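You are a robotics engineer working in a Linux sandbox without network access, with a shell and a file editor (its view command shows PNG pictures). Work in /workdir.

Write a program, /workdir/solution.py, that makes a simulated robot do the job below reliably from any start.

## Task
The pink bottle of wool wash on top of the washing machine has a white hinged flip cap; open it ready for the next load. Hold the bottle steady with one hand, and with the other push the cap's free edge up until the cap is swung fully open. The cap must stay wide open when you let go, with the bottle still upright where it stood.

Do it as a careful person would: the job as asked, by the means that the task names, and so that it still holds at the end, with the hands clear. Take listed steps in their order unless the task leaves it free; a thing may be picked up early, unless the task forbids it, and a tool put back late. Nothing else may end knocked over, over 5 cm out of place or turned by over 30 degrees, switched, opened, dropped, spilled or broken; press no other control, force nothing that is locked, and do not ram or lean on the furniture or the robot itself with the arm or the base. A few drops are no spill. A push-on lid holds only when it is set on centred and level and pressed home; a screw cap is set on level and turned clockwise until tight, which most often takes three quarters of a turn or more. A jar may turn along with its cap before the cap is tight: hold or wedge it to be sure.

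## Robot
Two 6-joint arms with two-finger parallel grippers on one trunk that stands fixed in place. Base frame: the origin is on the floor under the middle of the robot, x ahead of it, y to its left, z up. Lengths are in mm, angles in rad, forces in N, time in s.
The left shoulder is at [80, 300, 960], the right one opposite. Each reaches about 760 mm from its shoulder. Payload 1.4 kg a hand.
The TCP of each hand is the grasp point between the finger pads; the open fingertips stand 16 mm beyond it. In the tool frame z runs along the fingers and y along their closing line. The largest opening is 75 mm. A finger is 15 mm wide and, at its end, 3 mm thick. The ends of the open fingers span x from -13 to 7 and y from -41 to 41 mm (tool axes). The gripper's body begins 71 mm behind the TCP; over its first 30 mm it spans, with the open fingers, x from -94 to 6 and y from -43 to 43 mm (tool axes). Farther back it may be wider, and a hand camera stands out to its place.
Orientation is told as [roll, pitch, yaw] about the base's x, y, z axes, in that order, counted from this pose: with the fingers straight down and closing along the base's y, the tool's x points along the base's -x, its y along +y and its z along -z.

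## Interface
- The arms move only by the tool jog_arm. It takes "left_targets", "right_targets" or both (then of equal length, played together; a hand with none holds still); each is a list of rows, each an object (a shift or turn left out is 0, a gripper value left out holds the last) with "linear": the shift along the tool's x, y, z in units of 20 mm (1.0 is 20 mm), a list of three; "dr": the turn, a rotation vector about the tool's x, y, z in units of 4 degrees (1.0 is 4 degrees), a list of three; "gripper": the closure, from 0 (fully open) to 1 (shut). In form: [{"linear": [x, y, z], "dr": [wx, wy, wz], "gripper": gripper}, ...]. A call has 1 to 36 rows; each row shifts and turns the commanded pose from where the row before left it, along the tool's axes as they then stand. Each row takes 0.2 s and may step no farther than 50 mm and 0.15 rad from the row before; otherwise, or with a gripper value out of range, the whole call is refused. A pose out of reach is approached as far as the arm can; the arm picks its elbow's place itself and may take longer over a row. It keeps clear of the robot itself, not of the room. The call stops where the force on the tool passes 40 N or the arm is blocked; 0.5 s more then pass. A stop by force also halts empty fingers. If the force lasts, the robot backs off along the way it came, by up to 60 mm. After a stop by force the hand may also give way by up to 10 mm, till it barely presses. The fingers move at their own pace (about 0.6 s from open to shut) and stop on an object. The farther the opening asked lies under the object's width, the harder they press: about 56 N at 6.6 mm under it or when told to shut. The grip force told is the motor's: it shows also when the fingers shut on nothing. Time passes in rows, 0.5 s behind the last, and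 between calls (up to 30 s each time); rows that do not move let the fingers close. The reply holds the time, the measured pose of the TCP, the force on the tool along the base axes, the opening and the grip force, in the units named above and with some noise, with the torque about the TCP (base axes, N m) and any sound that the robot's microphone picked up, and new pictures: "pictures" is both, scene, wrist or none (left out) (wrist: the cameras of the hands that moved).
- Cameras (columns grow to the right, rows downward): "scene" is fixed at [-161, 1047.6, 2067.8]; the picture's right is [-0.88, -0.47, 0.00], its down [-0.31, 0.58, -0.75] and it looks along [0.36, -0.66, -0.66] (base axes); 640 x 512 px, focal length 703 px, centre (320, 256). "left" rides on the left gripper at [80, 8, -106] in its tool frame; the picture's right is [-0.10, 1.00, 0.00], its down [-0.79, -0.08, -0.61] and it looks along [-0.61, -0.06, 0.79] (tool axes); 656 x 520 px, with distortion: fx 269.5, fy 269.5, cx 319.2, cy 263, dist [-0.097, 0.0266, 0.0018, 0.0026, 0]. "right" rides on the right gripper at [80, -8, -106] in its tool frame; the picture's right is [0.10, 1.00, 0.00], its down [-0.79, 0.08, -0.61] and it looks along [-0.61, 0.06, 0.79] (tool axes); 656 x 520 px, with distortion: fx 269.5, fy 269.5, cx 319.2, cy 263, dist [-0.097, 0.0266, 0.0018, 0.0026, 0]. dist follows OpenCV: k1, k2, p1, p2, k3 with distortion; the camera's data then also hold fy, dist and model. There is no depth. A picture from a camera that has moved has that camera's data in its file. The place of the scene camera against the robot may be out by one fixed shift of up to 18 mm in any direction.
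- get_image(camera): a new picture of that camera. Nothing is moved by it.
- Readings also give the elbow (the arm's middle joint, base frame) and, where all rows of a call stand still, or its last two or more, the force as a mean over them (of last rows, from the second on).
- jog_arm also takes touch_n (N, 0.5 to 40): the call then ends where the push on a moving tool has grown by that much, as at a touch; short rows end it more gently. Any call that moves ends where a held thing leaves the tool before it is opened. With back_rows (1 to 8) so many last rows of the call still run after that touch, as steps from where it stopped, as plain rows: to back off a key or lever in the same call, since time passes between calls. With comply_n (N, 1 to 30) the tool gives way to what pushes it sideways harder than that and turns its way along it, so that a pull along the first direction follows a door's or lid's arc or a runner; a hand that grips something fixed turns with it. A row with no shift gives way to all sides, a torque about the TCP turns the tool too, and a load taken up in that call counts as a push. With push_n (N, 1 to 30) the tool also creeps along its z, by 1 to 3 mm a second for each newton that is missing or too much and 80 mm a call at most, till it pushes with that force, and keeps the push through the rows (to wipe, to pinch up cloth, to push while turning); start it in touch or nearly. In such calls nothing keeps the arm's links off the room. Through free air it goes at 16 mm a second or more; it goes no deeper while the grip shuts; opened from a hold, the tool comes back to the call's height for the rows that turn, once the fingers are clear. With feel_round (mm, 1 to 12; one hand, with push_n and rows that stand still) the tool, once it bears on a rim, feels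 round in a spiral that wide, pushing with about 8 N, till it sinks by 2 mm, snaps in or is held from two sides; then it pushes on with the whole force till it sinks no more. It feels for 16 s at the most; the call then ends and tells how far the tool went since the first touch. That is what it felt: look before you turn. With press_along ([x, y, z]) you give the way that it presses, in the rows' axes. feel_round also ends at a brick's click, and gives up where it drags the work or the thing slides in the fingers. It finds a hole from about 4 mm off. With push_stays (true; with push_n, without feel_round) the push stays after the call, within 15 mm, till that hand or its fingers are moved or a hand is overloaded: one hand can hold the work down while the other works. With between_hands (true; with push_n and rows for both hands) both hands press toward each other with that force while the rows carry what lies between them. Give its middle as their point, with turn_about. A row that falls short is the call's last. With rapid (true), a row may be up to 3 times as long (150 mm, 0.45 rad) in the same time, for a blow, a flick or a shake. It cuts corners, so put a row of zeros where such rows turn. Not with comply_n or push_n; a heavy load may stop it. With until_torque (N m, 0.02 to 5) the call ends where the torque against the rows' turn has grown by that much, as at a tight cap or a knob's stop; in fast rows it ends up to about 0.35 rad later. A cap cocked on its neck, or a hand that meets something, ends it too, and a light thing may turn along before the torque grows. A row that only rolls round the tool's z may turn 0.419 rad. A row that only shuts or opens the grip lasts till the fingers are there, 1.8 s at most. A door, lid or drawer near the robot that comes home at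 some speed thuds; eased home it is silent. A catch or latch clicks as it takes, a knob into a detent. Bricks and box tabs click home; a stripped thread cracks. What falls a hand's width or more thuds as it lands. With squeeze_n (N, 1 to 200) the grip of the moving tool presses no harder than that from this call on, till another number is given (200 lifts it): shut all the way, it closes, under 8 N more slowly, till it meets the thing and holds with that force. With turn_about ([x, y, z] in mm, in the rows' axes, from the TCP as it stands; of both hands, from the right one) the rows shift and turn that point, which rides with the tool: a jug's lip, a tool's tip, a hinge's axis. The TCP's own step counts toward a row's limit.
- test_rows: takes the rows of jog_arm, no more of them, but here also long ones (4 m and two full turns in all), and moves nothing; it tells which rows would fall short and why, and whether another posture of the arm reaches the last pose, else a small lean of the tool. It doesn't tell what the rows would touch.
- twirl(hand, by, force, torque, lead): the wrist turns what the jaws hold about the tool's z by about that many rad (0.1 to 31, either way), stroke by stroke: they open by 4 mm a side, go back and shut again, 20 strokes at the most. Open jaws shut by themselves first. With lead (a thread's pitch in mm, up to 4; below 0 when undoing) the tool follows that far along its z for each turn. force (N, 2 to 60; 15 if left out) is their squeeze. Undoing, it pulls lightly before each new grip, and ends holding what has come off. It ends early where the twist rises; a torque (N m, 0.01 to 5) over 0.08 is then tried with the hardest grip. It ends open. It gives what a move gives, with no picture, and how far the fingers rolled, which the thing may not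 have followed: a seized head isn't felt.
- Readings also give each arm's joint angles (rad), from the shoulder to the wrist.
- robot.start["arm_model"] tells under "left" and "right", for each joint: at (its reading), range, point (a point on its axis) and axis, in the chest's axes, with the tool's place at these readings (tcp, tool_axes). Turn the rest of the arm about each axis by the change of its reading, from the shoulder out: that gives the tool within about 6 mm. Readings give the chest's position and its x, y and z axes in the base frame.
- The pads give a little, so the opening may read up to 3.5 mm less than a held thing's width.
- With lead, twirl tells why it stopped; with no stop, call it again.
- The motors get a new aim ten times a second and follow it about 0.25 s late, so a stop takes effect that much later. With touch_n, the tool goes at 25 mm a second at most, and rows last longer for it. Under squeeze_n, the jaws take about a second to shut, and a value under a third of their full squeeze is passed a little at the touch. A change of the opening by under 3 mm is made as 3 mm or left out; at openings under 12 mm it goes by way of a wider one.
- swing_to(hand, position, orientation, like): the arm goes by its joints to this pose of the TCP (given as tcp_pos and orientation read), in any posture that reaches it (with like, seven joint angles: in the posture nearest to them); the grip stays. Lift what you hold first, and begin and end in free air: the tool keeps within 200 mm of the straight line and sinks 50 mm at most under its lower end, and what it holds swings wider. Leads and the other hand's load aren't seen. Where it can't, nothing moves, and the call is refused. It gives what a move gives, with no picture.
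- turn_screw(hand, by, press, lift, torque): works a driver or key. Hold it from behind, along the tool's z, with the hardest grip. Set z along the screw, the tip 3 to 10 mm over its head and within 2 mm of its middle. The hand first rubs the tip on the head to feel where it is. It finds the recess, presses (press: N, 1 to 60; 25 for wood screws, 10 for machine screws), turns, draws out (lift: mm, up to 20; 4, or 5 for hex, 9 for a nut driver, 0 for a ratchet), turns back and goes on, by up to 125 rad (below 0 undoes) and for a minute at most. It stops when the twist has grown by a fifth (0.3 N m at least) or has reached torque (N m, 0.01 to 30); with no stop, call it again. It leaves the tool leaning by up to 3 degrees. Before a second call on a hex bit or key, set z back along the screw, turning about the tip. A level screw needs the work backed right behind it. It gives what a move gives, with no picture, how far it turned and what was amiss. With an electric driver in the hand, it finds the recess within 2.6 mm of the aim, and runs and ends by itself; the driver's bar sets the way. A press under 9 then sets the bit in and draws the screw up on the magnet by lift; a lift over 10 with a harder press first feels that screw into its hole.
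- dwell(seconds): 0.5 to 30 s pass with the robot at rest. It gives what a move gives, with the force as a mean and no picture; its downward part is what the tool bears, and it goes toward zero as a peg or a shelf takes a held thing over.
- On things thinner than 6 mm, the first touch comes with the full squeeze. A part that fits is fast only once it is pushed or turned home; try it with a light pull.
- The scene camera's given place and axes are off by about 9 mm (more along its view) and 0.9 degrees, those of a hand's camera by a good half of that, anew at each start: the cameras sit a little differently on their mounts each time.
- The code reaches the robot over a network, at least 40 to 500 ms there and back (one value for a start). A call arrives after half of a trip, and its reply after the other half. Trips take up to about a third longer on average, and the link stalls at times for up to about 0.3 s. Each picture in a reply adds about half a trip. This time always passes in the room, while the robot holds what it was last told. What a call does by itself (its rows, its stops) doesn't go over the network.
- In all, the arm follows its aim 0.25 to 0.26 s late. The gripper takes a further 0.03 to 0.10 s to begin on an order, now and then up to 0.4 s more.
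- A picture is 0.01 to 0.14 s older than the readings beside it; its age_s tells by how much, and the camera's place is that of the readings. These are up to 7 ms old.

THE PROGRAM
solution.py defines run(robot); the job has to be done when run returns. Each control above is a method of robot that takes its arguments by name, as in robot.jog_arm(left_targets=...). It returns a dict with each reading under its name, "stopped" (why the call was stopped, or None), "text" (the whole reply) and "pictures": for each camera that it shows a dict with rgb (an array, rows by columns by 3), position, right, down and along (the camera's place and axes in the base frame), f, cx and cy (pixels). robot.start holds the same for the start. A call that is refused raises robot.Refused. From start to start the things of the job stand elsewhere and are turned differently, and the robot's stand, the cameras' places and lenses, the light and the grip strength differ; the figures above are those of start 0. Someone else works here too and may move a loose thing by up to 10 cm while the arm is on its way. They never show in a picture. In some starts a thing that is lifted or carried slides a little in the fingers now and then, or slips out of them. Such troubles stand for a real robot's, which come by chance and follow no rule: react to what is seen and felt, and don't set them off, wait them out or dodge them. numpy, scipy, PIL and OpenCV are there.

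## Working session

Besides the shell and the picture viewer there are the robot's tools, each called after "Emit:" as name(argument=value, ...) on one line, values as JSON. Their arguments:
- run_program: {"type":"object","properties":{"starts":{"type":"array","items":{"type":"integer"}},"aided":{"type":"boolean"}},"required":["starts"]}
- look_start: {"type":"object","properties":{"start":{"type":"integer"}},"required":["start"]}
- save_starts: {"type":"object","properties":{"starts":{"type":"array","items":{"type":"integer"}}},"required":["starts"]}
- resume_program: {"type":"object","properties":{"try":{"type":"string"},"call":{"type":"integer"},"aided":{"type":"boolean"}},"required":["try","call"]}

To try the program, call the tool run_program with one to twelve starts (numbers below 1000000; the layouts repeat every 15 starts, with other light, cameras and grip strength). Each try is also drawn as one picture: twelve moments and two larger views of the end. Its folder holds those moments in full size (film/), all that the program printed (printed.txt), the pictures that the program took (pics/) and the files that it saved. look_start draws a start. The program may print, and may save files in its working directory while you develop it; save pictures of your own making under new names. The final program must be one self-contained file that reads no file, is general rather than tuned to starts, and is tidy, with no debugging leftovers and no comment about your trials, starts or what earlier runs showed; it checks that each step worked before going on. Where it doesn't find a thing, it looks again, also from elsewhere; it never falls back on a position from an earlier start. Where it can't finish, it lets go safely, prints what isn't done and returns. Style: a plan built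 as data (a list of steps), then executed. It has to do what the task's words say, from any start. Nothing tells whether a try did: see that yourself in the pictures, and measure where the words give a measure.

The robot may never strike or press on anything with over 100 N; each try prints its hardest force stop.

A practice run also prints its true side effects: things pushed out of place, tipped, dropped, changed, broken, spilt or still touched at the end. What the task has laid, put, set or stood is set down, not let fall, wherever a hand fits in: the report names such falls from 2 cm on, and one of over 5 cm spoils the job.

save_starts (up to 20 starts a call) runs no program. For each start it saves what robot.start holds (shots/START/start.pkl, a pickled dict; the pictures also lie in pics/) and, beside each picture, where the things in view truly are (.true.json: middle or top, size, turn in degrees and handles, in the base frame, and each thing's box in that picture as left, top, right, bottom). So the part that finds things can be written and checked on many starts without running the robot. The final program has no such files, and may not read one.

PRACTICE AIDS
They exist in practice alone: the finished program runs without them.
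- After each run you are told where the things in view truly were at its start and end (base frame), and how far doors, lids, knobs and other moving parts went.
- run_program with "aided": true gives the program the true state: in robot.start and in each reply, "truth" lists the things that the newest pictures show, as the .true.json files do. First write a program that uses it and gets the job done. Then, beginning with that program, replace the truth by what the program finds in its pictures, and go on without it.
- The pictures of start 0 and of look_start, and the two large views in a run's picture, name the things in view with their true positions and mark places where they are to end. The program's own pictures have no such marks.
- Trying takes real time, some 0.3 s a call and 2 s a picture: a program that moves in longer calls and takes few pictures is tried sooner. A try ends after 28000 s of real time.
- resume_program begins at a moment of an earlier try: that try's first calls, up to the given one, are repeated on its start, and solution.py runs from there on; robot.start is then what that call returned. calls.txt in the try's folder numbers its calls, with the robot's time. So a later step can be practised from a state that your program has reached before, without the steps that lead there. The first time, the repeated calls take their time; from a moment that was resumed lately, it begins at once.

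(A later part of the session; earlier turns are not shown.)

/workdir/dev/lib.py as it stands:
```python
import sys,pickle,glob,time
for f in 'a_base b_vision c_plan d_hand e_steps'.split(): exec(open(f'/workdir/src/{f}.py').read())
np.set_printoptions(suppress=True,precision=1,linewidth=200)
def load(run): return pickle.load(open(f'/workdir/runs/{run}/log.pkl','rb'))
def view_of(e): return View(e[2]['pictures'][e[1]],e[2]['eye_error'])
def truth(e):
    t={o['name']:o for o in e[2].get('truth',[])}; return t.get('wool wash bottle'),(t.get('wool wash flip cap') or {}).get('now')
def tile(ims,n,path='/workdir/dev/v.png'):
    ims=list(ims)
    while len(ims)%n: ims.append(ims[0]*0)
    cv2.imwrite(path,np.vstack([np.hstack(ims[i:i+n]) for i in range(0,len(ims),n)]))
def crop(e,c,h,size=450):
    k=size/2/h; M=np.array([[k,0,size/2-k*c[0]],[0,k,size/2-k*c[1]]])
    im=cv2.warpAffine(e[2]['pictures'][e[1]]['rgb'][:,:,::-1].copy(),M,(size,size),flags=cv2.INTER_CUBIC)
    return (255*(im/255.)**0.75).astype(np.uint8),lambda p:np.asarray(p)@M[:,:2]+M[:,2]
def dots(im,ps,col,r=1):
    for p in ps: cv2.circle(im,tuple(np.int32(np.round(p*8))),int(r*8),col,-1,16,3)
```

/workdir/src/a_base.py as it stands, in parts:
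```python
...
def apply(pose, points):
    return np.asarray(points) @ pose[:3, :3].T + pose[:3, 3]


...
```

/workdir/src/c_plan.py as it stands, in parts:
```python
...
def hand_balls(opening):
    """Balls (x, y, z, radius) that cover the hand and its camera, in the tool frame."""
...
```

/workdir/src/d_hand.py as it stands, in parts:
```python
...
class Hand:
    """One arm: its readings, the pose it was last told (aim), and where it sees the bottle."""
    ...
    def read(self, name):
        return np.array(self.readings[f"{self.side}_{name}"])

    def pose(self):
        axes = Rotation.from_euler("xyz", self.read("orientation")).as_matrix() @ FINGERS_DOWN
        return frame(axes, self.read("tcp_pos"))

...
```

Emit:
run_program(starts=[150,151,152,153,154,155,156,157,158,160,161,162], aided=false)

```text
start 150: the program ran to its end; ended at 233 s after 161 calls; force stops 0; side effects: none; picture: runs/040_start150/film.png
truly, at the start (base frame, mm): wool wash bottle middle [605.0, -130.0, 927.0], turned -116.0 degrees; wool wash flip cap middle [605.0, -130.0, 1007.0], turned to -0.0 degrees (shut 0.0, open 130.0); detergent tablet middle [430.0, -270.0, 858.0], turned 80.0 degrees; detergent tablet middle [510.0, -260.0, 858.0], turned 105.0 degrees; tumble dryer start button middle [324.0, 345.0, 760.0], slid to -0.0 (shut 0.0, open 2.0); washing machine start button middle [344.0, -295.0, 760.0], slid to -0.0 (shut 0.0, open 2.0); washing machine power button middle [344.0, -190.0, 760.0], slid to -0.0 (shut 0.0, open 2.0); tumble dryer power button middle [324.0, 450.0, 760.0], slid to -0.0 (shut 0.0, open 2.0); washing machine soap drawer middle [427.0, 146.0, 770.0], slid to 0.0 (shut 0.0, open 200.0); laundry token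 middle [620.0, -270.0, 852.0], turned 120.0 degrees; washing machine program dial middle [336.0, -35.0, 776.0], turned to 0.0 degrees (shut 0.0, open 315.0); tumble dryer program dial middle [316.0, 605.0, 776.0], turned to 0.0 degrees (shut 0.0, open 315.0); token tin lid middle [748.0, -250.0, 888.0], turned to -0.0 degrees (shut 0.0, open 100.0); token tin middle [750.0, -250.0, 867.0], turned -95.0 degrees; laundry basket middle [580.0, 600.0, 985.0], turned -90.0 degrees
truly, at the end (base frame, mm): wool wash bottle middle [608.0, -134.0, 927.0], turned -111.0 degrees; wool wash flip cap middle [634.0, -144.0, 1015.0], turned to 130.0 degrees (shut 0.0, open 130.0); detergent tablet middle [430.0, -270.0, 858.0], turned 80.0 degrees; washing machine start button middle [344.0, -295.0, 760.0], slid to -0.0 (shut 0.0, open 2.0); washing machine power button middle [344.0, -190.0, 760.0], slid to -0.0 (shut 0.0, open 2.0); detergent tablet middle [510.0, -260.0, 858.0], turned 105.0 degrees; washing machine soap drawer middle [427.0, 146.0, 770.0], slid to 0.0 (shut 0.0, open 200.0); washing machine program dial middle [336.0, -35.0, 776.0], turned to 0.0 degrees (shut 0.0, open 315.0); laundry token middle [620.0, -270.0, 852.0], turned 120.0 degrees
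truly, parts that move: wool wash flip cap turns from 0 (shut) to 130 (open) degrees: -0 at the start, -0 to 130 on the way, 130 at the end; tumble dryer start button slides from 0 (shut) to 2 (open) mm: -0 at the start, -0 to -0 on the way, -0 at the end; washing machine start button slides from 0 (shut) to 2 (open) mm: -0 at the start, -0 to -0 on the way, -0 at the end; washing machine power button slides from 0 (shut) to 2 (open) mm: -0 at the start, -0 to -0 on the way, -0 at the end; tumble dryer power button slides from 0 (shut) to 2 (open) mm: -0 at the start, -0 to -0 on the way, -0 at the end; washing machine soap drawer slides from 0 (shut) to 200 (open) mm: 0 at the start, 0 to 0 on the way, 0 at the end; washing machine program dial turns from 0 (shut) to 315 (open) degrees: 0 at the start, 0 to 0 on the way, 0 at the end; tumble dryer program dial turns from 0 (shut) to 315 (open) degrees: 0 at the start, 0 to 0 on the way, 0 at the end
Could not push the cap's free edge up until it is fully open: the lid doesn't show clearly.
The cap is wide open and the bottle stands upright.

start 151: the program ran to its end; ended at 150 s after 100 calls; force stops 0; side effects: none; picture: runs/040_start151/film.png
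truly, at the start (base frame, mm): wool wash bottle middle [450.0, -133.0, 927.0], turned 157.0 degrees; wool wash flip cap middle [450.0, -133.0, 1007.0], turned to -0.0 degrees (shut 0.0, open 130.0); detergent tablet middle [480.0, -270.0, 858.0], turned 80.0 degrees; washing machine start button middle [394.0, -295.0, 760.0], slid to -0.0 (shut 0.0, open 2.0); tumble dryer start button middle [374.0, 345.0, 760.0], slid to -0.0 (shut 0.0, open 2.0); washing machine power button middle [394.0, -190.0, 760.0], slid to -0.0 (shut 0.0, open 2.0); detergent tablet middle [560.0, -260.0, 858.0], turned 105.0 degrees; tumble dryer power button middle [374.0, 450.0, 760.0], slid to -0.0 (shut 0.0, open 2.0); washing machine soap drawer middle [477.0, 146.0, 770.0], slid to 0.0 (shut 0.0, open 200.0); laundry token middle [670.0, -270.0, 852.0], turned 120.0 degrees; washing machine program dial middle [386.0, -35.0, 776.0], turned to 0.0 degrees (shut 0.0, open 315.0); tumble dryer program dial middle [366.0, 605.0, 776.0], turned to 0.0 degrees (shut 0.0, open 315.0); token tin lid middle [798.0, -250.0, 888.0], turned to -0.0 degrees (shut 0.0, open 100.0); token tin middle [800.0, -250.0, 867.0], turned -95.0 degrees
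truly, at the end (base frame, mm): wool wash bottle middle [450.0, -132.0, 927.0], turned 156.0 degrees; wool wash flip cap middle [438.0, -158.0, 1015.0], turned to 130.0 degrees (shut 0.0, open 130.0); detergent tablet middle [480.0, -270.0, 858.0], turned 80.0 degrees; washing machine start button middle [394.0, -295.0, 760.0], slid to -0.0 (shut 0.0, open 2.0); washing machine power button middle [394.0, -190.0, 760.0], slid to -0.0 (shut 0.0, open 2.0); tumble dryer start button middle [374.0, 345.0, 760.0], slid to -0.0 (shut 0.0, open 2.0); detergent tablet middle [560.0, -260.0, 858.0], turned 105.0 degrees; washing machine soap drawer middle [477.0, 146.0, 770.0], slid to 0.0 (shut 0.0, open 200.0); washing machine program dial middle [386.0, -35.0, 776.0], turned to 0.0 degrees (shut 0.0, open 315.0); tumble dryer power button middle [374.0, 450.0, 760.0], slid to -0.0 (shut 0.0, open 2.0); laundry token middle [670.0, -270.0, 852.0], turned 120.0 degrees
truly, parts that move: wool wash flip cap turns from 0 (shut) to 130 (open) degrees: -0 at the start, -0 to 130 on the way, 130 at the end; washing machine start button slides from 0 (shut) to 2 (open) mm: -0 at the start, -0 to -0 on the way, -0 at the end; tumble dryer start button slides from 0 (shut) to 2 (open) mm: -0 at the start, -0 to -0 on the way, -0 at the end; washing machine power button slides from 0 (shut) to 2 (open) mm: -0 at the start, -0 to -0 on the way, -0 at the end; tumble dryer power button slides from 0 (shut) to 2 (open) mm: -0 at the start, -0 to -0 on the way, -0 at the end; washing machine soap drawer slides from 0 (shut) to 200 (open) mm: 0 at the start, 0 to 0 on the way, 0 at the end; washing machine program dial turns from 0 (shut) to 315 (open) degrees: 0 at the start, 0 to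 0 on the way, 0 at the end; tumble dryer program dial turns from 0 (shut) to 315 (open) degrees: 0 at the start, 0 to 0 on the way, 0 at the end
The cap is wide open and the bottle stands upright.

start 152: the program ran to its end; ended at 153 s after 101 calls; force stops 0; side effects: none; picture: runs/040_start152/film.png
truly, at the start (base frame, mm): wool wash bottle middle [454.0, -35.0, 927.0], turned -152.0 degrees; wool wash flip cap middle [454.0, -35.0, 1007.0], turned to -0.0 degrees (shut 0.0, open 130.0); detergent tablet middle [480.0, -320.0, 858.0], turned 80.0 degrees; washing machine start button middle [394.0, -345.0, 760.0], slid to -0.0 (shut 0.0, open 2.0); washing machine power button middle [394.0, -240.0, 760.0], slid to -0.0 (shut 0.0, open 2.0); tumble dryer start button middle [374.0, 295.0, 760.0], slid to -0.0 (shut 0.0, open 2.0); detergent tablet middle [560.0, -310.0, 858.0], turned 105.0 degrees; tumble dryer power button middle [374.0, 400.0, 760.0], slid to -0.0 (shut 0.0, open 2.0); washing machine program dial middle [386.0, -85.0, 776.0], turned to 0.0 degrees (shut 0.0, open 315.0); tumble dryer program dial middle [366.0, 555.0, 776.0], turned to 0.0 degrees (shut 0.0, open 315.0); washing machine soap drawer middle [477.0, 96.0, 770.0], slid to 0.0 (shut 0.0, open 200.0); token tin lid middle [798.0, -300.0, 888.0], turned to -0.0 degrees (shut 0.0, open 100.0); token tin middle [800.0, -300.0, 867.0], turned -95.0 degrees; laundry basket middle [630.0, 550.0, 985.0], turned -90.0 degrees
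truly, at the end (base frame, mm): wool wash bottle middle [456.0, -30.0, 927.0], turned -149.0 degrees; wool wash flip cap middle [471.0, -54.0, 1015.0], turned to 130.0 degrees (shut 0.0, open 130.0); detergent tablet middle [480.0, -320.0, 858.0], turned 80.0 degrees; tumble dryer start button middle [374.0, 295.0, 760.0], slid to -0.0 (shut 0.0, open 2.0); washing machine power button middle [394.0, -240.0, 760.0], slid to -0.0 (shut 0.0, open 2.0); washing machine start button middle [394.0, -345.0, 760.0], slid to -0.0 (shut 0.0, open 2.0); washing machine program dial middle [386.0, -85.0, 776.0], turned to 0.0 degrees (shut 0.0, open 315.0); detergent tablet middle [560.0, -310.0, 858.0], turned 105.0 degrees; washing machine soap drawer middle [477.0, 96.0, 770.0], slid to 0.0 (shut 0.0, open 200.0); laundry token middle [670.0, -320.0, 852.0], turned 120.0 degrees
truly, parts that move: wool wash flip cap turns from 0 (shut) to 130 (open) degrees: -0 at the start, -0 to 130 on the way, 130 at the end; washing machine start button slides from 0 (shut) to 2 (open) mm: -0 at the start, -0 to -0 on the way, -0 at the end; washing machine power button slides from 0 (shut) to 2 (open) mm: -0 at the start, -0 to -0 on the way, -0 at the end; tumble dryer start button slides from 0 (shut) to 2 (open) mm: -0 at the start, -0 to -0 on the way, -0 at the end; tumble dryer power button slides from 0 (shut) to 2 (open) mm: -0 at the start, -0 to -0 on the way, -0 at the end; washing machine program dial turns from 0 (shut) to 315 (open) degrees: 0 at the start, 0 to 0 on the way, 0 at the end; tumble dryer program dial turns from 0 (shut) to 315 (open) degrees: 0 at the start, 0 to 0 on the way, 0 at the end; washing machine soap drawer slides from 0 (shut) to 200 (open)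 mm: 0 at the start, 0 to 0 on the way, 0 at the end
The cap is wide open and the bottle stands upright.

start 153: the program ran to its end; ended at 199 s after 153 calls; force stops 0; side effects: none; picture: runs/040_start153/film.png
truly, at the start (base frame, mm): wool wash bottle middle [595.0, 47.0, 927.0], turned 23.0 degrees; wool wash flip cap middle [595.0, 47.0, 1007.0], turned to -0.0 degrees (shut 0.0, open 130.0); detergent tablet middle [480.0, -320.0, 858.0], turned 80.0 degrees; washing machine start button middle [394.0, -345.0, 760.0], slid to -0.0 (shut 0.0, open 2.0); washing machine power button middle [394.0, -240.0, 760.0], slid to -0.0 (shut 0.0, open 2.0); tumble dryer start button middle [374.0, 295.0, 760.0], slid to -0.0 (shut 0.0, open 2.0); detergent tablet middle [560.0, -310.0, 858.0], turned 105.0 degrees; tumble dryer power button middle [374.0, 400.0, 760.0], slid to -0.0 (shut 0.0, open 2.0); washing machine program dial middle [386.0, -85.0, 776.0], turned to 0.0 degrees (shut 0.0, open 315.0); laundry token middle [670.0, -320.0, 852.0], turned 120.0 degrees; tumble dryer program dial middle [366.0, 555.0, 776.0], turned to 0.0 degrees (shut 0.0, open 315.0); washing machine soap drawer middle [477.0, 96.0, 770.0], slid to 0.0 (shut 0.0, open 200.0); token tin lid middle [798.0, -300.0, 888.0], turned to -0.0 degrees (shut 0.0, open 100.0); token tin middle [800.0, -300.0, 867.0], turned -95.0 degrees; laundry basket middle [630.0, 550.0, 985.0], turned -90.0 degrees
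truly, at the end (base frame, mm): wool wash bottle middle [592.0, 45.0, 927.0], turned 24.0 degrees; wool wash flip cap middle [581.0, 71.0, 1015.0], turned to 130.0 degrees (shut 0.0, open 130.0); detergent tablet middle [480.0, -320.0, 858.0], turned 80.0 degrees; tumble dryer start button middle [374.0, 295.0, 760.0], slid to -0.0 (shut 0.0, open 2.0); washing machine power button middle [394.0, -240.0, 760.0], slid to -0.0 (shut 0.0, open 2.0); washing machine start button middle [394.0, -345.0, 760.0], slid to -0.0 (shut 0.0, open 2.0); washing machine program dial middle [386.0, -85.0, 776.0], turned to 0.0 degrees (shut 0.0, open 315.0); detergent tablet middle [560.0, -310.0, 858.0], turned 105.0 degrees; washing machine soap drawer middle [477.0, 96.0, 770.0], slid to 0.0 (shut 0.0, open 200.0); tumble dryer program dial middle [366.0, 555.0, 776.0], turned to 0.0 degrees (shut 0.0, open 315.0); laundry token middle [670.0, -320.0, 852.0], turned 120.0 degrees
truly, parts that move: wool wash flip cap turns from 0 (shut) to 130 (open) degrees: -0 at the start, -0 to 130 on the way, 130 at the end; washing machine start button slides from 0 (shut) to 2 (open) mm: -0 at the start, -0 to -0 on the way, -0 at the end; washing machine power button slides from 0 (shut) to 2 (open) mm: -0 at the start, -0 to -0 on the way, -0 at the end; tumble dryer start button slides from 0 (shut) to 2 (open) mm: -0 at the start, -0 to -0 on the way, -0 at the end; tumble dryer power button slides from 0 (shut) to 2 (open) mm: -0 at the start, -0 to -0 on the way, -0 at the end; washing machine program dial turns from 0 (shut) to 315 (open) degrees: 0 at the start, 0 to 0 on the way, 0 at the end; tumble dryer program dial turns from 0 (shut) to 315 (open) degrees: 0 at the start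, 0 to 0 on the way, 0 at the end; washing machine soap drawer slides from 0 (shut) to 200 (open) mm: 0 at the start, 0 to 0 on the way, 0 at the end
The cap is wide open and the bottle stands upright.

start 154: the program ran to its end; ended at 165 s after 122 calls; force stops 0; side effects: none; picture: runs/040_start154/film.png
truly, at the start (base frame, mm): wool wash bottle middle [536.0, -68.0, 927.0], turned 162.0 degrees; wool wash flip cap middle [536.0, -68.0, 1007.0], turned to -0.0 degrees (shut 0.0, open 130.0); detergent tablet middle [480.0, -270.0, 858.0], turned 80.0 degrees; washing machine start button middle [394.0, -295.0, 760.0], slid to -0.0 (shut 0.0, open 2.0); tumble dryer start button middle [374.0, 345.0, 760.0], slid to -0.0 (shut 0.0, open 2.0); washing machine power button middle [394.0, -190.0, 760.0], slid to -0.0 (shut 0.0, open 2.0); detergent tablet middle [560.0, -260.0, 858.0], turned 105.0 degrees; tumble dryer power button middle [374.0, 450.0, 760.0], slid to -0.0 (shut 0.0, open 2.0); washing machine soap drawer middle [477.0, 146.0, 770.0], slid to 0.0 (shut 0.0, open 200.0); laundry token middle [670.0, -270.0, 852.0], turned 120.0 degrees; washing machine program dial middle [386.0, -35.0, 776.0], turned to 0.0 degrees (shut 0.0, open 315.0); tumble dryer program dial middle [366.0, 605.0, 776.0], turned to 0.0 degrees (shut 0.0, open 315.0); token tin lid middle [798.0, -250.0, 888.0], turned to -0.0 degrees (shut 0.0, open 100.0); token tin middle [800.0, -250.0, 867.0], turned -95.0 degrees; laundry basket middle [630.0, 600.0, 985.0], turned -90.0 degrees
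truly, at the end (base frame, mm): wool wash bottle middle [544.0, -65.0, 927.0], turned 164.0 degrees; wool wash flip cap middle [536.0, -92.0, 1015.0], turned to 130.0 degrees (shut 0.0, open 130.0); detergent tablet middle [480.0, -270.0, 858.0], turned 80.0 degrees; washing machine start button middle [394.0, -295.0, 760.0], slid to -0.0 (shut 0.0, open 2.0); washing machine power button middle [394.0, -190.0, 760.0], slid to -0.0 (shut 0.0, open 2.0); detergent tablet middle [560.0, -260.0, 858.0], turned 105.0 degrees; washing machine soap drawer middle [477.0, 146.0, 770.0], slid to 0.0 (shut 0.0, open 200.0); washing machine program dial middle [386.0, -35.0, 776.0], turned to 0.0 degrees (shut 0.0, open 315.0); laundry token middle [670.0, -270.0, 852.0], turned 120.0 degrees
truly, parts that move: wool wash flip cap turns from 0 (shut) to 130 (open) degrees: -0 at the start, -0 to 130 on the way, 130 at the end; washing machine start button slides from 0 (shut) to 2 (open) mm: -0 at the start, -0 to -0 on the way, -0 at the end; tumble dryer start button slides from 0 (shut) to 2 (open) mm: -0 at the start, -0 to -0 on the way, -0 at the end; washing machine power button slides from 0 (shut) to 2 (open) mm: -0 at the start, -0 to -0 on the way, -0 at the end; tumble dryer power button slides from 0 (shut) to 2 (open) mm: -0 at the start, -0 to -0 on the way, -0 at the end; washing machine soap drawer slides from 0 (shut) to 200 (open) mm: 0 at the start, 0 to 0 on the way, 0 at the end; washing machine program dial turns from 0 (shut) to 315 (open) degrees: 0 at the start, 0 to 0 on the way, 0 at the end; tumble dryer program dial turns from 0 (shut) to 315 (open) degrees: 0 at the start, 0 to 0 on the way, 0 at the end
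The cap is wide open and the bottle stands upright.

start 155: the program ran to its end; ended at 160 s after 121 calls; force stops 0; side effects: none; picture: runs/040_start155/film.png
truly, at the start (base frame, mm): wool wash bottle middle [500.0, -103.0, 927.0], turned 144.0 degrees; wool wash flip cap middle [500.0, -103.0, 1007.0], turned to -0.0 degrees (shut 0.0, open 130.0); washing machine start button middle [444.0, -295.0, 760.0], slid to -0.0 (shut 0.0, open 2.0); tumble dryer start button middle [424.0, 345.0, 760.0], slid to -0.0 (shut 0.0, open 2.0); detergent tablet middle [530.0, -270.0, 858.0], turned 80.0 degrees; washing machine power button middle [444.0, -190.0, 760.0], slid to -0.0 (shut 0.0, open 2.0); tumble dryer power button middle [424.0, 450.0, 760.0], slid to -0.0 (shut 0.0, open 2.0); detergent tablet middle [610.0, -260.0, 858.0], turned 105.0 degrees; washing machine soap drawer middle [527.0, 146.0, 770.0], slid to 0.0 (shut 0.0, open 200.0); washing machine program dial middle [436.0, -35.0, 776.0], turned to 0.0 degrees (shut 0.0, open 315.0); tumble dryer program dial middle [416.0, 605.0, 776.0], turned to 0.0 degrees (shut 0.0, open 315.0); laundry token middle [720.0, -270.0, 852.0], turned 120.0 degrees; laundry basket middle [680.0, 600.0, 985.0], turned -90.0 degrees
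truly, at the end (base frame, mm): wool wash bottle middle [500.0, -101.0, 927.0], turned 143.0 degrees; wool wash flip cap middle [483.0, -124.0, 1015.0], turned to 130.0 degrees (shut 0.0, open 130.0); detergent tablet middle [530.0, -270.0, 858.0], turned 80.0 degrees; washing machine start button middle [444.0, -295.0, 760.0], slid to -0.0 (shut 0.0, open 2.0); washing machine power button middle [444.0, -190.0, 760.0], slid to -0.0 (shut 0.0, open 2.0); tumble dryer start button middle [424.0, 345.0, 760.0], slid to -0.0 (shut 0.0, open 2.0); washing machine program dial middle [436.0, -35.0, 776.0], turned to 0.0 degrees (shut 0.0, open 315.0); detergent tablet middle [610.0, -260.0, 858.0], turned 105.0 degrees; washing machine soap drawer middle [527.0, 146.0, 770.0], slid to 0.0 (shut 0.0, open 200.0)
truly, parts that move: wool wash flip cap turns from 0 (shut) to 130 (open) degrees: -0 at the start, -0 to 130 on the way, 130 at the end; washing machine start button slides from 0 (shut) to 2 (open) mm: -0 at the start, -0 to -0 on the way, -0 at the end; tumble dryer start button slides from 0 (shut) to 2 (open) mm: -0 at the start, -0 to -0 on the way, -0 at the end; washing machine power button slides from 0 (shut) to 2 (open) mm: -0 at the start, -0 to -0 on the way, -0 at the end; tumble dryer power button slides from 0 (shut) to 2 (open) mm: -0 at the start, -0 to -0 on the way, -0 at the end; washing machine soap drawer slides from 0 (shut) to 200 (open) mm: 0 at the start, 0 to 0 on the way, 0 at the end; washing machine program dial turns from 0 (shut) to 315 (open) degrees: 0 at the start, 0 to 0 on the way, 0 at the end; tumble dryer program dial turns from 0 (shut) to 315 (open) degrees: 0 at the start, 0 to 0 on the way, 0 at the end
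The cap is wide open and the bottle stands upright.

start 156: the program ran to its end; ended at 156 s after 105 calls; force stops 0; side effects: none; picture: runs/040_start156/film.png
truly, at the start (base frame, mm): wool wash bottle middle [479.0, 18.0, 927.0], turned -168.0 degrees; wool wash flip cap middle [479.0, 18.0, 1007.0], turned to -0.0 degrees (shut 0.0, open 130.0); detergent tablet middle [480.0, -270.0, 858.0], turned 80.0 degrees; washing machine start button middle [394.0, -295.0, 760.0], slid to -0.0 (shut 0.0, open 2.0); tumble dryer start button middle [374.0, 345.0, 760.0], slid to -0.0 (shut 0.0, open 2.0); washing machine power button middle [394.0, -190.0, 760.0], slid to -0.0 (shut 0.0, open 2.0); detergent tablet middle [560.0, -260.0, 858.0], turned 105.0 degrees; tumble dryer power button middle [374.0, 450.0, 760.0], slid to -0.0 (shut 0.0, open 2.0); washing machine soap drawer middle [477.0, 146.0, 770.0], slid to 0.0 (shut 0.0, open 200.0); laundry token middle [670.0, -270.0, 852.0], turned 120.0 degrees; washing machine program dial middle [386.0, -35.0, 776.0], turned to 0.0 degrees (shut 0.0, open 315.0); tumble dryer program dial middle [366.0, 605.0, 776.0], turned to 0.0 degrees (shut 0.0, open 315.0); token tin lid middle [798.0, -250.0, 888.0], turned to -0.0 degrees (shut 0.0, open 100.0); token tin middle [800.0, -250.0, 867.0], turned -95.0 degrees
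truly, at the end (base frame, mm): wool wash bottle middle [486.0, 22.0, 927.0], turned -166.0 degrees; wool wash flip cap middle [492.0, -6.0, 1015.0], turned to 130.0 degrees (shut 0.0, open 130.0); detergent tablet middle [480.0, -270.0, 858.0], turned 80.0 degrees; washing machine start button middle [394.0, -295.0, 760.0], slid to -0.0 (shut 0.0, open 2.0); washing machine power button middle [394.0, -190.0, 760.0], slid to -0.0 (shut 0.0, open 2.0); tumble dryer start button middle [374.0, 345.0, 760.0], slid to -0.0 (shut 0.0, open 2.0); detergent tablet middle [560.0, -260.0, 858.0], turned 105.0 degrees; washing machine soap drawer middle [477.0, 146.0, 770.0], slid to 0.0 (shut 0.0, open 200.0); washing machine program dial middle [386.0, -35.0, 776.0], turned to 0.0 degrees (shut 0.0, open 315.0); laundry token middle [670.0, -270.0, 852.0], turned 120.0 degrees
truly, parts that move: wool wash flip cap turns from 0 (shut) to 130 (open) degrees: -0 at the start, -0 to 130 on the way, 130 at the end; washing machine start button slides from 0 (shut) to 2 (open) mm: -0 at the start, -0 to -0 on the way, -0 at the end; tumble dryer start button slides from 0 (shut) to 2 (open) mm: -0 at the start, -0 to -0 on the way, -0 at the end; washing machine power button slides from 0 (shut) to 2 (open) mm: -0 at the start, -0 to -0 on the way, -0 at the end; tumble dryer power button slides from 0 (shut) to 2 (open) mm: -0 at the start, -0 to -0 on the way, -0 at the end; washing machine soap drawer slides from 0 (shut) to 200 (open) mm: 0 at the start, 0 to 0 on the way, 0 at the end; washing machine program dial turns from 0 (shut) to 315 (open) degrees: 0 at the start, 0 to 0 on the way, 0 at the end; tumble dryer program dial turns from 0 (shut) to 315 (open) degrees: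 0 at the start, 0 to 0 on the way, 0 at the end
The cap is wide open and the bottle stands upright.

start 157: the program ran to its end; ended at 151 s after 110 calls; force stops 0; side effects: none; picture: runs/040_start157/film.png
truly, at the start (base frame, mm): wool wash bottle middle [491.0, -84.0, 927.0], turned -180.0 degrees; wool wash flip cap middle [491.0, -84.0, 1007.0], turned to -0.0 degrees (shut 0.0, open 130.0); detergent tablet middle [430.0, -270.0, 858.0], turned 80.0 degrees; detergent tablet middle [510.0, -260.0, 858.0], turned 105.0 degrees; tumble dryer start button middle [324.0, 345.0, 760.0], slid to -0.0 (shut 0.0, open 2.0); washing machine start button middle [344.0, -295.0, 760.0], slid to -0.0 (shut 0.0, open 2.0); washing machine power button middle [344.0, -190.0, 760.0], slid to -0.0 (shut 0.0, open 2.0); tumble dryer power button middle [324.0, 450.0, 760.0], slid to -0.0 (shut 0.0, open 2.0); washing machine soap drawer middle [427.0, 146.0, 770.0], slid to 0.0 (shut 0.0, open 200.0); laundry token middle [620.0, -270.0, 852.0], turned 120.0 degrees; washing machine program dial middle [336.0, -35.0, 776.0], turned to 0.0 degrees (shut 0.0, open 315.0); tumble dryer program dial middle [316.0, 605.0, 776.0], turned to 0.0 degrees (shut 0.0, open 315.0); token tin lid middle [748.0, -250.0, 888.0], turned to -0.0 degrees (shut 0.0, open 100.0); token tin middle [750.0, -250.0, 867.0], turned -95.0 degrees; laundry basket middle [580.0, 600.0, 985.0], turned -90.0 degrees
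truly, at the end (base frame, mm): wool wash bottle middle [488.0, -83.0, 927.0], turned 180.0 degrees; wool wash flip cap middle [488.0, -112.0, 1015.0], turned to 130.0 degrees (shut 0.0, open 130.0); detergent tablet middle [430.0, -270.0, 858.0], turned 80.0 degrees; washing machine start button middle [344.0, -295.0, 760.0], slid to -0.0 (shut 0.0, open 2.0); washing machine power button middle [344.0, -190.0, 760.0], slid to -0.0 (shut 0.0, open 2.0); detergent tablet middle [510.0, -260.0, 858.0], turned 105.0 degrees; washing machine soap drawer middle [427.0, 146.0, 770.0], slid to 0.0 (shut 0.0, open 200.0); washing machine program dial middle [336.0, -35.0, 776.0], turned to 0.0 degrees (shut 0.0, open 315.0); laundry token middle [620.0, -270.0, 852.0], turned 120.0 degrees
truly, parts that move: wool wash flip cap turns from 0 (shut) to 130 (open) degrees: -0 at the start, -0 to 130 on the way, 130 at the end; tumble dryer start button slides from 0 (shut) to 2 (open) mm: -0 at the start, -0 to -0 on the way, -0 at the end; washing machine start button slides from 0 (shut) to 2 (open) mm: -0 at the start, -0 to -0 on the way, -0 at the end; washing machine power button slides from 0 (shut) to 2 (open) mm: -0 at the start, -0 to -0 on the way, -0 at the end; tumble dryer power button slides from 0 (shut) to 2 (open) mm: -0 at the start, -0 to -0 on the way, -0 at the end; washing machine soap drawer slides from 0 (shut) to 200 (open) mm: 0 at the start, 0 to 0 on the way, 0 at the end; washing machine program dial turns from 0 (shut) to 315 (open) degrees: 0 at the start, 0 to 0 on the way, 0 at the end; tumble dryer program dial turns from 0 (shut) to 315 (open) degrees: 0 at the start, 0 to 0 on the way, 0 at the end
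The cap is wide open and the bottle stands upright.

start 158: the program ran to its end; ended at 154 s after 106 calls; force stops 0; side effects: none; picture: runs/040_start158/film.png
truly, at the start (base frame, mm): wool wash bottle middle [433.0, 116.0, 927.0], turned 80.0 degrees; wool wash flip cap middle [433.0, 116.0, 1007.0], turned to -0.0 degrees (shut 0.0, open 130.0); detergent tablet middle [480.0, -220.0, 858.0], turned 80.0 degrees; washing machine start button middle [394.0, -245.0, 760.0], slid to -0.0 (shut 0.0, open 2.0); tumble dryer start button middle [374.0, 395.0, 760.0], slid to -0.0 (shut 0.0, open 2.0); washing machine soap drawer middle [477.0, 196.0, 770.0], slid to 0.0 (shut 0.0, open 200.0); detergent tablet middle [560.0, -210.0, 858.0], turned 105.0 degrees; washing machine power button middle [394.0, -140.0, 760.0], slid to -0.0 (shut 0.0, open 2.0); tumble dryer power button middle [374.0, 500.0, 760.0], slid to -0.0 (shut 0.0, open 2.0); laundry token middle [670.0, -220.0, 852.0], turned 120.0 degrees; washing machine program dial middle [386.0, 15.0, 776.0], turned to 0.0 degrees (shut 0.0, open 315.0); tumble dryer program dial middle [366.0, 655.0, 776.0], turned to 0.0 degrees (shut 0.0, open 315.0); token tin lid middle [798.0, -200.0, 888.0], turned to -0.0 degrees (shut 0.0, open 100.0); token tin middle [800.0, -200.0, 867.0], turned -95.0 degrees; laundry basket middle [630.0, 650.0, 985.0], turned -90.0 degrees
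truly, at the end (base frame, mm): wool wash bottle middle [439.0, 113.0, 927.0], turned 80.0 degrees; wool wash flip cap middle [412.0, 118.0, 1015.0], turned to 130.0 degrees (shut 0.0, open 130.0); detergent tablet middle [480.0, -220.0, 858.0], turned 80.0 degrees; washing machine start button middle [394.0, -245.0, 760.0], slid to -0.0 (shut 0.0, open 2.0); washing machine power button middle [394.0, -140.0, 760.0], slid to -0.0 (shut 0.0, open 2.0); detergent tablet middle [560.0, -210.0, 858.0], turned 105.0 degrees; washing machine soap drawer middle [477.0, 196.0, 770.0], slid to 0.0 (shut 0.0, open 200.0); washing machine program dial middle [386.0, 15.0, 776.0], turned to 0.0 degrees (shut 0.0, open 315.0); laundry token middle [670.0, -220.0, 852.0], turned 120.0 degrees
truly, parts that move: wool wash flip cap turns from 0 (shut) to 130 (open) degrees: -0 at the start, -0 to 130 on the way, 130 at the end; washing machine start button slides from 0 (shut) to 2 (open) mm: -0 at the start, -0 to -0 on the way, -0 at the end; tumble dryer start button slides from 0 (shut) to 2 (open) mm: -0 at the start, -0 to -0 on the way, -0 at the end; washing machine soap drawer slides from 0 (shut) to 200 (open) mm: 0 at the start, 0 to 0 on the way, 0 at the end; washing machine power button slides from 0 (shut) to 2 (open) mm: -0 at the start, -0 to -0 on the way, -0 at the end; tumble dryer power button slides from 0 (shut) to 2 (open) mm: -0 at the start, -0 to -0 on the way, -0 at the end; washing machine program dial turns from 0 (shut) to 315 (open) degrees: 0 at the start, 0 to 0 on the way, 0 at the end; tumble dryer program dial turns from 0 (shut) to 315 (open) degrees: 0 at the start, 0 to 0 on the way, 0 at the end
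The cap is wide open and the bottle stands upright.

start 160: the program ran to its end; ended at 194 s after 135 calls; force stops 0; side effects: none; picture: runs/040_start160/film.png
truly, at the start (base frame, mm): wool wash bottle middle [614.0, 119.0, 927.0], turned -23.0 degrees; wool wash flip cap middle [614.0, 119.0, 1007.0], turned to -0.0 degrees (shut 0.0, open 130.0); detergent tablet middle [480.0, -220.0, 858.0], turned 80.0 degrees; washing machine start button middle [394.0, -245.0, 760.0], slid to -0.0 (shut 0.0, open 2.0); tumble dryer start button middle [374.0, 395.0, 760.0], slid to -0.0 (shut 0.0, open 2.0); washing machine soap drawer middle [477.0, 196.0, 770.0], slid to 0.0 (shut 0.0, open 200.0); detergent tablet middle [560.0, -210.0, 858.0], turned 105.0 degrees; washing machine power button middle [394.0, -140.0, 760.0], slid to -0.0 (shut 0.0, open 2.0); tumble dryer power button middle [374.0, 500.0, 760.0], slid to -0.0 (shut 0.0, open 2.0); laundry token middle [670.0, -220.0, 852.0], turned 120.0 degrees; washing machine program dial middle [386.0, 15.0, 776.0], turned to 0.0 degrees (shut 0.0, open 315.0); tumble dryer program dial middle [366.0, 655.0, 776.0], turned to 0.0 degrees (shut 0.0, open 315.0); token tin lid middle [798.0, -200.0, 888.0], turned to -0.0 degrees (shut 0.0, open 100.0); token tin middle [800.0, -200.0, 867.0], turned -95.0 degrees; laundry basket middle [630.0, 650.0, 985.0], turned -90.0 degrees; spin dryer lever middle [519.0, -610.0, 581.0], turned to -0.0 degrees (shut 0.0, open 90.0)
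truly, at the end (base frame, mm): wool wash bottle middle [613.0, 120.0, 927.0], turned -24.0 degrees; wool wash flip cap middle [625.0, 145.0, 1015.0], turned to 130.0 degrees (shut 0.0, open 130.0); detergent tablet middle [480.0, -220.0, 858.0], turned 80.0 degrees; washing machine start button middle [394.0, -245.0, 760.0], slid to -0.0 (shut 0.0, open 2.0); washing machine power button middle [394.0, -140.0, 760.0], slid to -0.0 (shut 0.0, open 2.0); tumble dryer start button middle [374.0, 395.0, 760.0], slid to -0.0 (shut 0.0, open 2.0); detergent tablet middle [560.0, -210.0, 858.0], turned 105.0 degrees; washing machine soap drawer middle [477.0, 196.0, 770.0], slid to 0.0 (shut 0.0, open 200.0); washing machine program dial middle [386.0, 15.0, 776.0], turned to 0.0 degrees (shut 0.0, open 315.0); laundry token middle [670.0, -220.0, 852.0], turned 120.0 degrees
truly, parts that move: wool wash flip cap turns from 0 (shut) to 130 (open) degrees: -0 at the start, -0 to 130 on the way, 130 at the end; washing machine start button slides from 0 (shut) to 2 (open) mm: -0 at the start, -0 to -0 on the way, -0 at the end; tumble dryer start button slides from 0 (shut) to 2 (open) mm: -0 at the start, -0 to -0 on the way, -0 at the end; washing machine soap drawer slides from 0 (shut) to 200 (open) mm: 0 at the start, 0 to 0 on the way, 0 at the end; washing machine power button slides from 0 (shut) to 2 (open) mm: -0 at the start, -0 to -0 on the way, -0 at the end; tumble dryer power button slides from 0 (shut) to 2 (open) mm: -0 at the start, -0 to -0 on the way, -0 at the end; washing machine program dial turns from 0 (shut) to 315 (open) degrees: 0 at the start, 0 to 0 on the way, 0 at the end; tumble dryer program dial turns from 0 (shut) to 315 (open) degrees: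 0 at the start, 0 to 0 on the way, 0 at the end
The cap is wide open and the bottle stands upright.

start 161: the program ran to its end; ended at 163 s after 101 calls; force stops 0; side effects: none; picture: runs/040_start161/film.png
truly, at the start (base frame, mm): wool wash bottle middle [464.0, 81.0, 927.0], turned 10.0 degrees; wool wash flip cap middle [464.0, 81.0, 1007.0], turned to -0.0 degrees (shut 0.0, open 130.0); detergent tablet middle [480.0, -220.0, 858.0], turned 80.0 degrees; washing machine start button middle [394.0, -245.0, 760.0], slid to -0.0 (shut 0.0, open 2.0); tumble dryer start button middle [374.0, 395.0, 760.0], slid to -0.0 (shut 0.0, open 2.0); washing machine soap drawer middle [477.0, 196.0, 770.0], slid to 0.0 (shut 0.0, open 200.0); detergent tablet middle [560.0, -210.0, 858.0], turned 105.0 degrees; washing machine power button middle [394.0, -140.0, 760.0], slid to -0.0 (shut 0.0, open 2.0); tumble dryer power button middle [374.0, 500.0, 760.0], slid to -0.0 (shut 0.0, open 2.0); laundry token middle [670.0, -220.0, 852.0], turned 120.0 degrees; washing machine program dial middle [386.0, 15.0, 776.0], turned to 0.0 degrees (shut 0.0, open 315.0); tumble dryer program dial middle [366.0, 655.0, 776.0], turned to 0.0 degrees (shut 0.0, open 315.0); token tin lid middle [798.0, -200.0, 888.0], turned to -0.0 degrees (shut 0.0, open 100.0); token tin middle [800.0, -200.0, 867.0], turned -95.0 degrees; laundry basket middle [630.0, 650.0, 985.0], turned -90.0 degrees
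truly, at the end (base frame, mm): wool wash bottle middle [464.0, 81.0, 927.0], turned 9.0 degrees; wool wash flip cap middle [460.0, 109.0, 1015.0], turned to 130.0 degrees (shut 0.0, open 130.0); detergent tablet middle [480.0, -220.0, 858.0], turned 80.0 degrees; washing machine start button middle [394.0, -245.0, 760.0], slid to -0.0 (shut 0.0, open 2.0); washing machine power button middle [394.0, -140.0, 760.0], slid to -0.0 (shut 0.0, open 2.0); detergent tablet middle [560.0, -210.0, 858.0], turned 105.0 degrees; washing machine soap drawer middle [477.0, 196.0, 770.0], slid to 0.0 (shut 0.0, open 200.0); washing machine program dial middle [386.0, 15.0, 776.0], turned to 0.0 degrees (shut 0.0, open 315.0); laundry token middle [670.0, -220.0, 852.0], turned 120.0 degrees
truly, parts that move: wool wash flip cap turns from 0 (shut) to 130 (open) degrees: -0 at the start, -0 to 130 on the way, 130 at the end; washing machine start button slides from 0 (shut) to 2 (open) mm: -0 at the start, -0 to -0 on the way, -0 at the end; tumble dryer start button slides from 0 (shut) to 2 (open) mm: -0 at the start, -0 to -0 on the way, -0 at the end; washing machine soap drawer slides from 0 (shut) to 200 (open) mm: 0 at the start, 0 to 0 on the way, 0 at the end; washing machine power button slides from 0 (shut) to 2 (open) mm: -0 at the start, -0 to -0 on the way, -0 at the end; tumble dryer power button slides from 0 (shut) to 2 (open) mm: -0 at the start, -0 to -0 on the way, -0 at the end; washing machine program dial turns from 0 (shut) to 315 (open) degrees: 0 at the start, 0 to 0 on the way, 0 at the end; tumble dryer program dial turns from 0 (shut) to 315 (open) degrees: 0 at the start, 0 to 0 on the way, 0 at the end
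The cap is wide open and the bottle stands upright.

start 162: the program ran to its end; ended at 172 s after 106 calls; force stops 0; side effects: none; picture: runs/040_start162/film.png
truly, at the start (base frame, mm): wool wash bottle middle [516.0, 133.0, 927.0], turned -72.0 degrees; wool wash flip cap middle [516.0, 133.0, 1007.0], turned to -0.0 degrees (shut 0.0, open 130.0); detergent tablet middle [480.0, -220.0, 858.0], turned 80.0 degrees; washing machine start button middle [394.0, -245.0, 760.0], slid to -0.0 (shut 0.0, open 2.0); tumble dryer start button middle [374.0, 395.0, 760.0], slid to -0.0 (shut 0.0, open 2.0); washing machine soap drawer middle [477.0, 196.0, 770.0], slid to 0.0 (shut 0.0, open 200.0); detergent tablet middle [560.0, -210.0, 858.0], turned 105.0 degrees; washing machine power button middle [394.0, -140.0, 760.0], slid to -0.0 (shut 0.0, open 2.0); tumble dryer power button middle [374.0, 500.0, 760.0], slid to -0.0 (shut 0.0, open 2.0); washing machine program dial middle [386.0, 15.0, 776.0], turned to 0.0 degrees (shut 0.0, open 315.0); tumble dryer program dial middle [366.0, 655.0, 776.0], turned to 0.0 degrees (shut 0.0, open 315.0); token tin lid middle [798.0, -200.0, 888.0], turned to -0.0 degrees (shut 0.0, open 100.0); token tin middle [800.0, -200.0, 867.0], turned -95.0 degrees; laundry basket middle [630.0, 650.0, 985.0], turned -90.0 degrees; spin dryer lever middle [519.0, -610.0, 581.0], turned to -0.0 degrees (shut 0.0, open 90.0)
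truly, at the end (base frame, mm): wool wash bottle middle [514.0, 133.0, 927.0], turned -72.0 degrees; wool wash flip cap middle [541.0, 142.0, 1015.0], turned to 130.0 degrees (shut 0.0, open 130.0); detergent tablet middle [480.0, -220.0, 858.0], turned 80.0 degrees; washing machine start button middle [394.0, -245.0, 760.0], slid to -0.0 (shut 0.0, open 2.0); washing machine power button middle [394.0, -140.0, 760.0], slid to -0.0 (shut 0.0, open 2.0); tumble dryer start button middle [374.0, 395.0, 760.0], slid to -0.0 (shut 0.0, open 2.0); detergent tablet middle [560.0, -210.0, 858.0], turned 105.0 degrees; washing machine soap drawer middle [477.0, 196.0, 770.0], slid to 0.0 (shut 0.0, open 200.0); washing machine program dial middle [386.0, 15.0, 776.0], turned to 0.0 degrees (shut 0.0, open 315.0); laundry token middle [670.0, -220.0, 852.0], turned 120.0 degrees
truly, parts that move: wool wash flip cap turns from 0 (shut) to 130 (open) degrees: -0 at the start, -0 to 130 on the way, 130 at the end; washing machine start button slides from 0 (shut) to 2 (open) mm: -0 at the start, -0 to -0 on the way, -0 at the end; tumble dryer start button slides from 0 (shut) to 2 (open) mm: -0 at the start, -0 to -0 on the way, -0 at the end; washing machine soap drawer slides from 0 (shut) to 200 (open) mm: 0 at the start, 0 to 0 on the way, 0 at the end; washing machine power button slides from 0 (shut) to 2 (open) mm: -0 at the start, -0 to -0 on the way, -0 at the end; tumble dryer power button slides from 0 (shut) to 2 (open) mm: -0 at the start, -0 to -0 on the way, -0 at the end; washing machine program dial turns from 0 (shut) to 315 (open) degrees: 0 at the start, 0 to 0 on the way, 0 at the end; tumble dryer program dial turns from 0 (shut) to 315 (open) degrees: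 0 at the start, 0 to 0 on the way, 0 at the end
The cap is wide open and the bottle stands upright.
```

```bash
cd /workdir && python dev/sum.py '040*'; cat dev/t_lidshow.py; grep -n -B12 -A2 TROUBLE runs/040_start150/trace.txt | sed 's/  */ /g' | cut -c1-170
```

```text
040_start150 [(left,310,7),(right,100,5)] <s6 above d13 0.93> [LID 0.0] [sq left 49.6 55.6] [sq right 31.0 56.0] [LID 40.0] [TROUBLE the lid doesn't show clearly] [(left,300,7),(right,90,5)] <s34 above d14 0.93> <s35 before d10 0.96> [LID 130.0] [sq left 48.2 56.0] [letgo] <s43 above d10 0.95> [LID 127.5]
040_start151 [(left,10,7),(right,130,65)] <s6 above d24 0.95> [LID 2.5] [sq left 58.1 52.1] [sq right 30.9 51.8] [LID 47.5] [LID 127.5] [letgo] [LID 130.0]
040_start152 [(left,350,7),(right,110,53)] <s9 above d9 0.94> [LID 0.0] [sq left 58.1 54.5] [sq right 31.1 55.3] <s29 work d8 0.95> [LID 52.5] [LID 130.0] [letgo] <s33 above d8 0.94> [LID 130.0]
040_start153 [(right,340,7),(left,230,41)] <s6 above d8 0.95> [LID 0.0] [sq right 57.3 59.3] [sq left 30.9 59.2] <s29 work d3 0.84> [LID 37.5] [LID 130.0] [letgo] <s36 above d8 0.96> [LID 127.5]
040_start154 [(left,10,7),(right,130,53)] <s6 above d10 0.94> <s7 before d14 0.95> <s9 above d10 0.96> [LID 2.5] [sq left 57.7 50.1] [sq right 31.0 50.5] <s30 work d11 0.95> [LID 50.0] [LID 130.0] [letgo] <s33 above d30 0.95> [LID 130.0]
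040_start155 [(left,20,7),(right,130,53)] <s7 before d8 0.96> [LID 0.0] [sq left 57.1 51.0] [sq right 31.0 51.4] [LID 45.0] [LID 127.5] [letgo] <s31 above d11 0.96> [LID 130.0]
040_start156 [(left,10,7),(right,130,53)] [LID 0.0] [sq left 57.8 59.5] [sq right 31.0 59.8] [LID 45.0] [LID 127.5] [letgo] <s31 above d9 0.94> [LID 130.0]
040_start157 [(left,350,7),(right,110,65)] [LID 0.0] [sq left 57.5 57.4] [sq right 31.1 58.1] [LID 45.0] [LID 130.0] [letgo] [LID 130.0]
040_start158 [(right,290,7),(left,110,53)] <s6 above d10 0.94> <s9 above d10 0.95> [LID 2.5] [sq right 45.2 50.8] [sq left 31.0 50.8] <s29 work d9 0.97> [LID 50.0] [LID 130.0] [letgo] <s33 above d9 0.93> [LID 127.5]
040_start160 [(right,10,7),(left,260,41)] [LID 0.0] [sq right 58.0 59.8] [sq left 30.9 60.0] [LID 47.5] [LID 130.0] [letgo] [LID 130.0]
040_start161 [(right,0,7),(left,240,65)] <s6 above d9 0.93> [LID 0.0] [sq right 58.8 59.3] [sq left 30.6 58.6] [LID 47.5] [LID 130.0] [letgo] <s33 above d12 0.93> [LID 127.5]
040_start162 [(right,80,7),(left,300,17)] <s6 above d19 0.91> <s7 before d11 0.95> <s9 above d15 0.95> <s10 before d10 0.97> [LID 0.0] [sq right 43.9 58.1] [sq left 30.9 57.8] [LID 42.5] [LID 127.5] [letgo] <s32 above d18 0.94> <s33 above d19 0.91> [LID 130.0]
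exec(open('/workdir/dev/lib.py').read())
ims=[]
for a in sys.argv[1:]:
    run,idx=a.split(':'); L=load(run)
    for i in map(int,idx.split(',')):
        e=L[i]; v=view_of(e); B=fit_edges(v,e[2].get('seen',e[2]['guess']),(6,6,4,.015,.015,.002),False); c=apply(B,[[-10,0,165]])
        im,T=crop(e,v.project(c)[0],270*45/((c[0]-v.eye)@v.axes[2]),260); lid=truth(e)[1]
        if lid is not None:
            P=B@swing(lid); dots(im,T(along_outline(v,P,silhouette(v,P,LID),5)[1]),(0,255,0),.5)
        cv2.putText(im,f"{run[9:]}:{i} {e[1][0]} {e[2]['station']} {lid}",(3,14),0,.5,(0,255,255),1); ims.append(im)
tile(ims,7)
51- settle right t112 [0.4 0.6 0.6] [-0.1 0.1 -0. ]
52- settle right t113 [0.8 0.1 1.8] [-0.2 -0. -0.1]
53- settle right t117 [ 1.2 -1. -0.1] [ 0.1 -0.1 0.3]
54- settle right t119 [ 1.1 -0.1 1.3] [-0. -0.1 0.1]
55- settle right t123 [-0.8 -0.2 1.7] [-0. -0.3 0.4]
56- settle right t127 [ 1.5 -0.6 2.1] [-0.1 -0.2 0.2]
57- settle right t129 [ 0.7 -0.5 1.5] [-0.1 0.2 0. ]
58- settle right t132 [ 0.4 -0.5 -0.6] [0. 0. 0.1]
59- settle right t137 [ 0.1 0.4 -2.3] [-0.1 0.1 0.1]
60- sight 30 right work d [ 0.2 3. -3. ] [ 1.3 -0.1 0. ] like 0.94 off work [-45.1 -4.6 22.8] tilt [-1.2 0.9]
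61- settle right t139 [-0.6 -0.8 -0.7] [ 0.2 -0.2 -0. ]
62- sight 31 right work d [-1.5 -1.1 0.5] [-0.8 0. -0. ] like 0.96 off work [-48.7 21.7 23.5] tilt [-1.6 0.2]
63: TROUBLE the lid doesn't show clearly
64- holder moved [ -2.5 1. -14.4] [1.7 1. 0.6] 49.3
65- settle right t141 [-0. 0.7 -3. ] [0. 0.3 0.3]
```

```bash
cd /workdir && cat > dev/t_slide.py <<'EOF'
exec(open('/workdir/dev/lib.py').read())
for run in sorted(sum((glob.glob('/workdir/runs/'+a) for a in sys.argv[1:]),[])):
    C=pickle.load(open(run+'/calls.pkl','rb')); st=pickle.load(open(run+'/start.pkl','rb')); L=load(run.split('/')[-1])
    i=next(i for i,c in enumerate(C) if 'squeeze_n' in c[1]); s='left' if 'left_targets' in C[i][1] else 'right'
    j=next(j for j in range(i+1,len(C)) if 'gripper' in C[j][1].get(s+'_targets',[{}])[0])
    B=[e[2]['seen'] for e in L if e[1]==s and 'seen' in e[2] and e[2]['reading']['clock']<C[i][2]['clock']][-1]
    out=[]
    for c in C[i:j+1]:
        h=Hand(None,s,dict(st,**c[2])); T=inv(B)@h.pose(); b=hand_balls(h.read('opening'))
        out.append((c[2]['clock']-C[i][2]['clock'],T[2,3],(apply(T,b[:,:3])[:,2]-b[:,3]).min(),h.read('ft_force')[2]))
    o=np.array(out); k=np.r_[0,1,2,np.linspace(5,len(o)-3,6).astype(int),-1]
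    print(run[-8:],s[0],'t%.0f'%o[-1,0],'z',o[k,1].round().astype(int),'gap',o[k,2].round().astype(int),'F',o[k,3].round().astype(int))
EOF
python dev/t_slide.py '040*'; python dev/t_lidshow.py 040_start150:28,29,30,31,38,39,40
```

```text
start150 l t87 z [106  92  92  92  92  92  92  91  91 105] gap [14 -3 -3 -3 -4 -4 -4 -4 -4  7] F [ 1 21 20 21 20 19 19 19 19  0]
start151 l t71 z [106  98  98  98  97  97  97  97  97 103] gap [16  7  7  7  7  6  6  6  5 11] F [ 0 23 23 23 22 22 22 21 22  1]
start152 l t77 z [107  97  96  96  97  97  96  96  96 102] gap [16  3  3  3  3  3  2  2  2  6] F [ 0 19 19 20 19 18 18 18 18  1]
start153 r t102 z [105  94  94  94  94  93  93  93  93 105] gap [13  2  2  2  2  2  1  1  1 12] F [-1 21 21 21 22 21 21 21 21  1]
start154 l t72 z [107 100 100 100 100  98  98  98  98 105] gap [16  9  9  9  9  8  8  9  9 14] F [ 0 23 22 22 23 21 22 22 22  1]
start155 l t83 z [107  97  97  97  96  96  96  95  95 106] gap [17  7  7  6  6  5  5  4  3 14] F [ 0 22 22 22 22 22 22 22 22  1]
start156 l t75 z [108  99  98  99  99  99  99  99  99 101] gap [16  5  4  5  5  5  5  5  5  7] F [ 0 19 20 20 19 18 19 18 18  0]
start157 l t76 z [109 100 100  99  99  99  99  99  99 108] gap [17  8  8  7  7  6  6  6  6 15] F [ 1 22 22 22 22 22 21 23 22  0]
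start158 r t79 z [106  97  97  97  98  97  97  97  97 102] gap [15  5  5  5  5  4  4  4  4 10] F [ 0 22 22 22 22 21 20 20 21  1]
start160 r t103 z [108  94  94  94  94  94  94  94  94 107] gap [16 -1 -1 -1 -1 -1 -2 -2 -2  9] F [ 0 20 20 20 21 20 21 20 20  0]
start161 r t78 z [107  98  98  98  97  97  97  97  97 106] gap [16  7  7  7  6  5  5  5  5 13] F [-1 21 21 22 22 20 21 22 21  1]
start162 r t78 z [108  95  95  95  95  95  95  95  95 107] gap [18  4  4  4  4  3  3  3  3 14] F [ 2 21 20 21 21 20 20 20 20  0]
```

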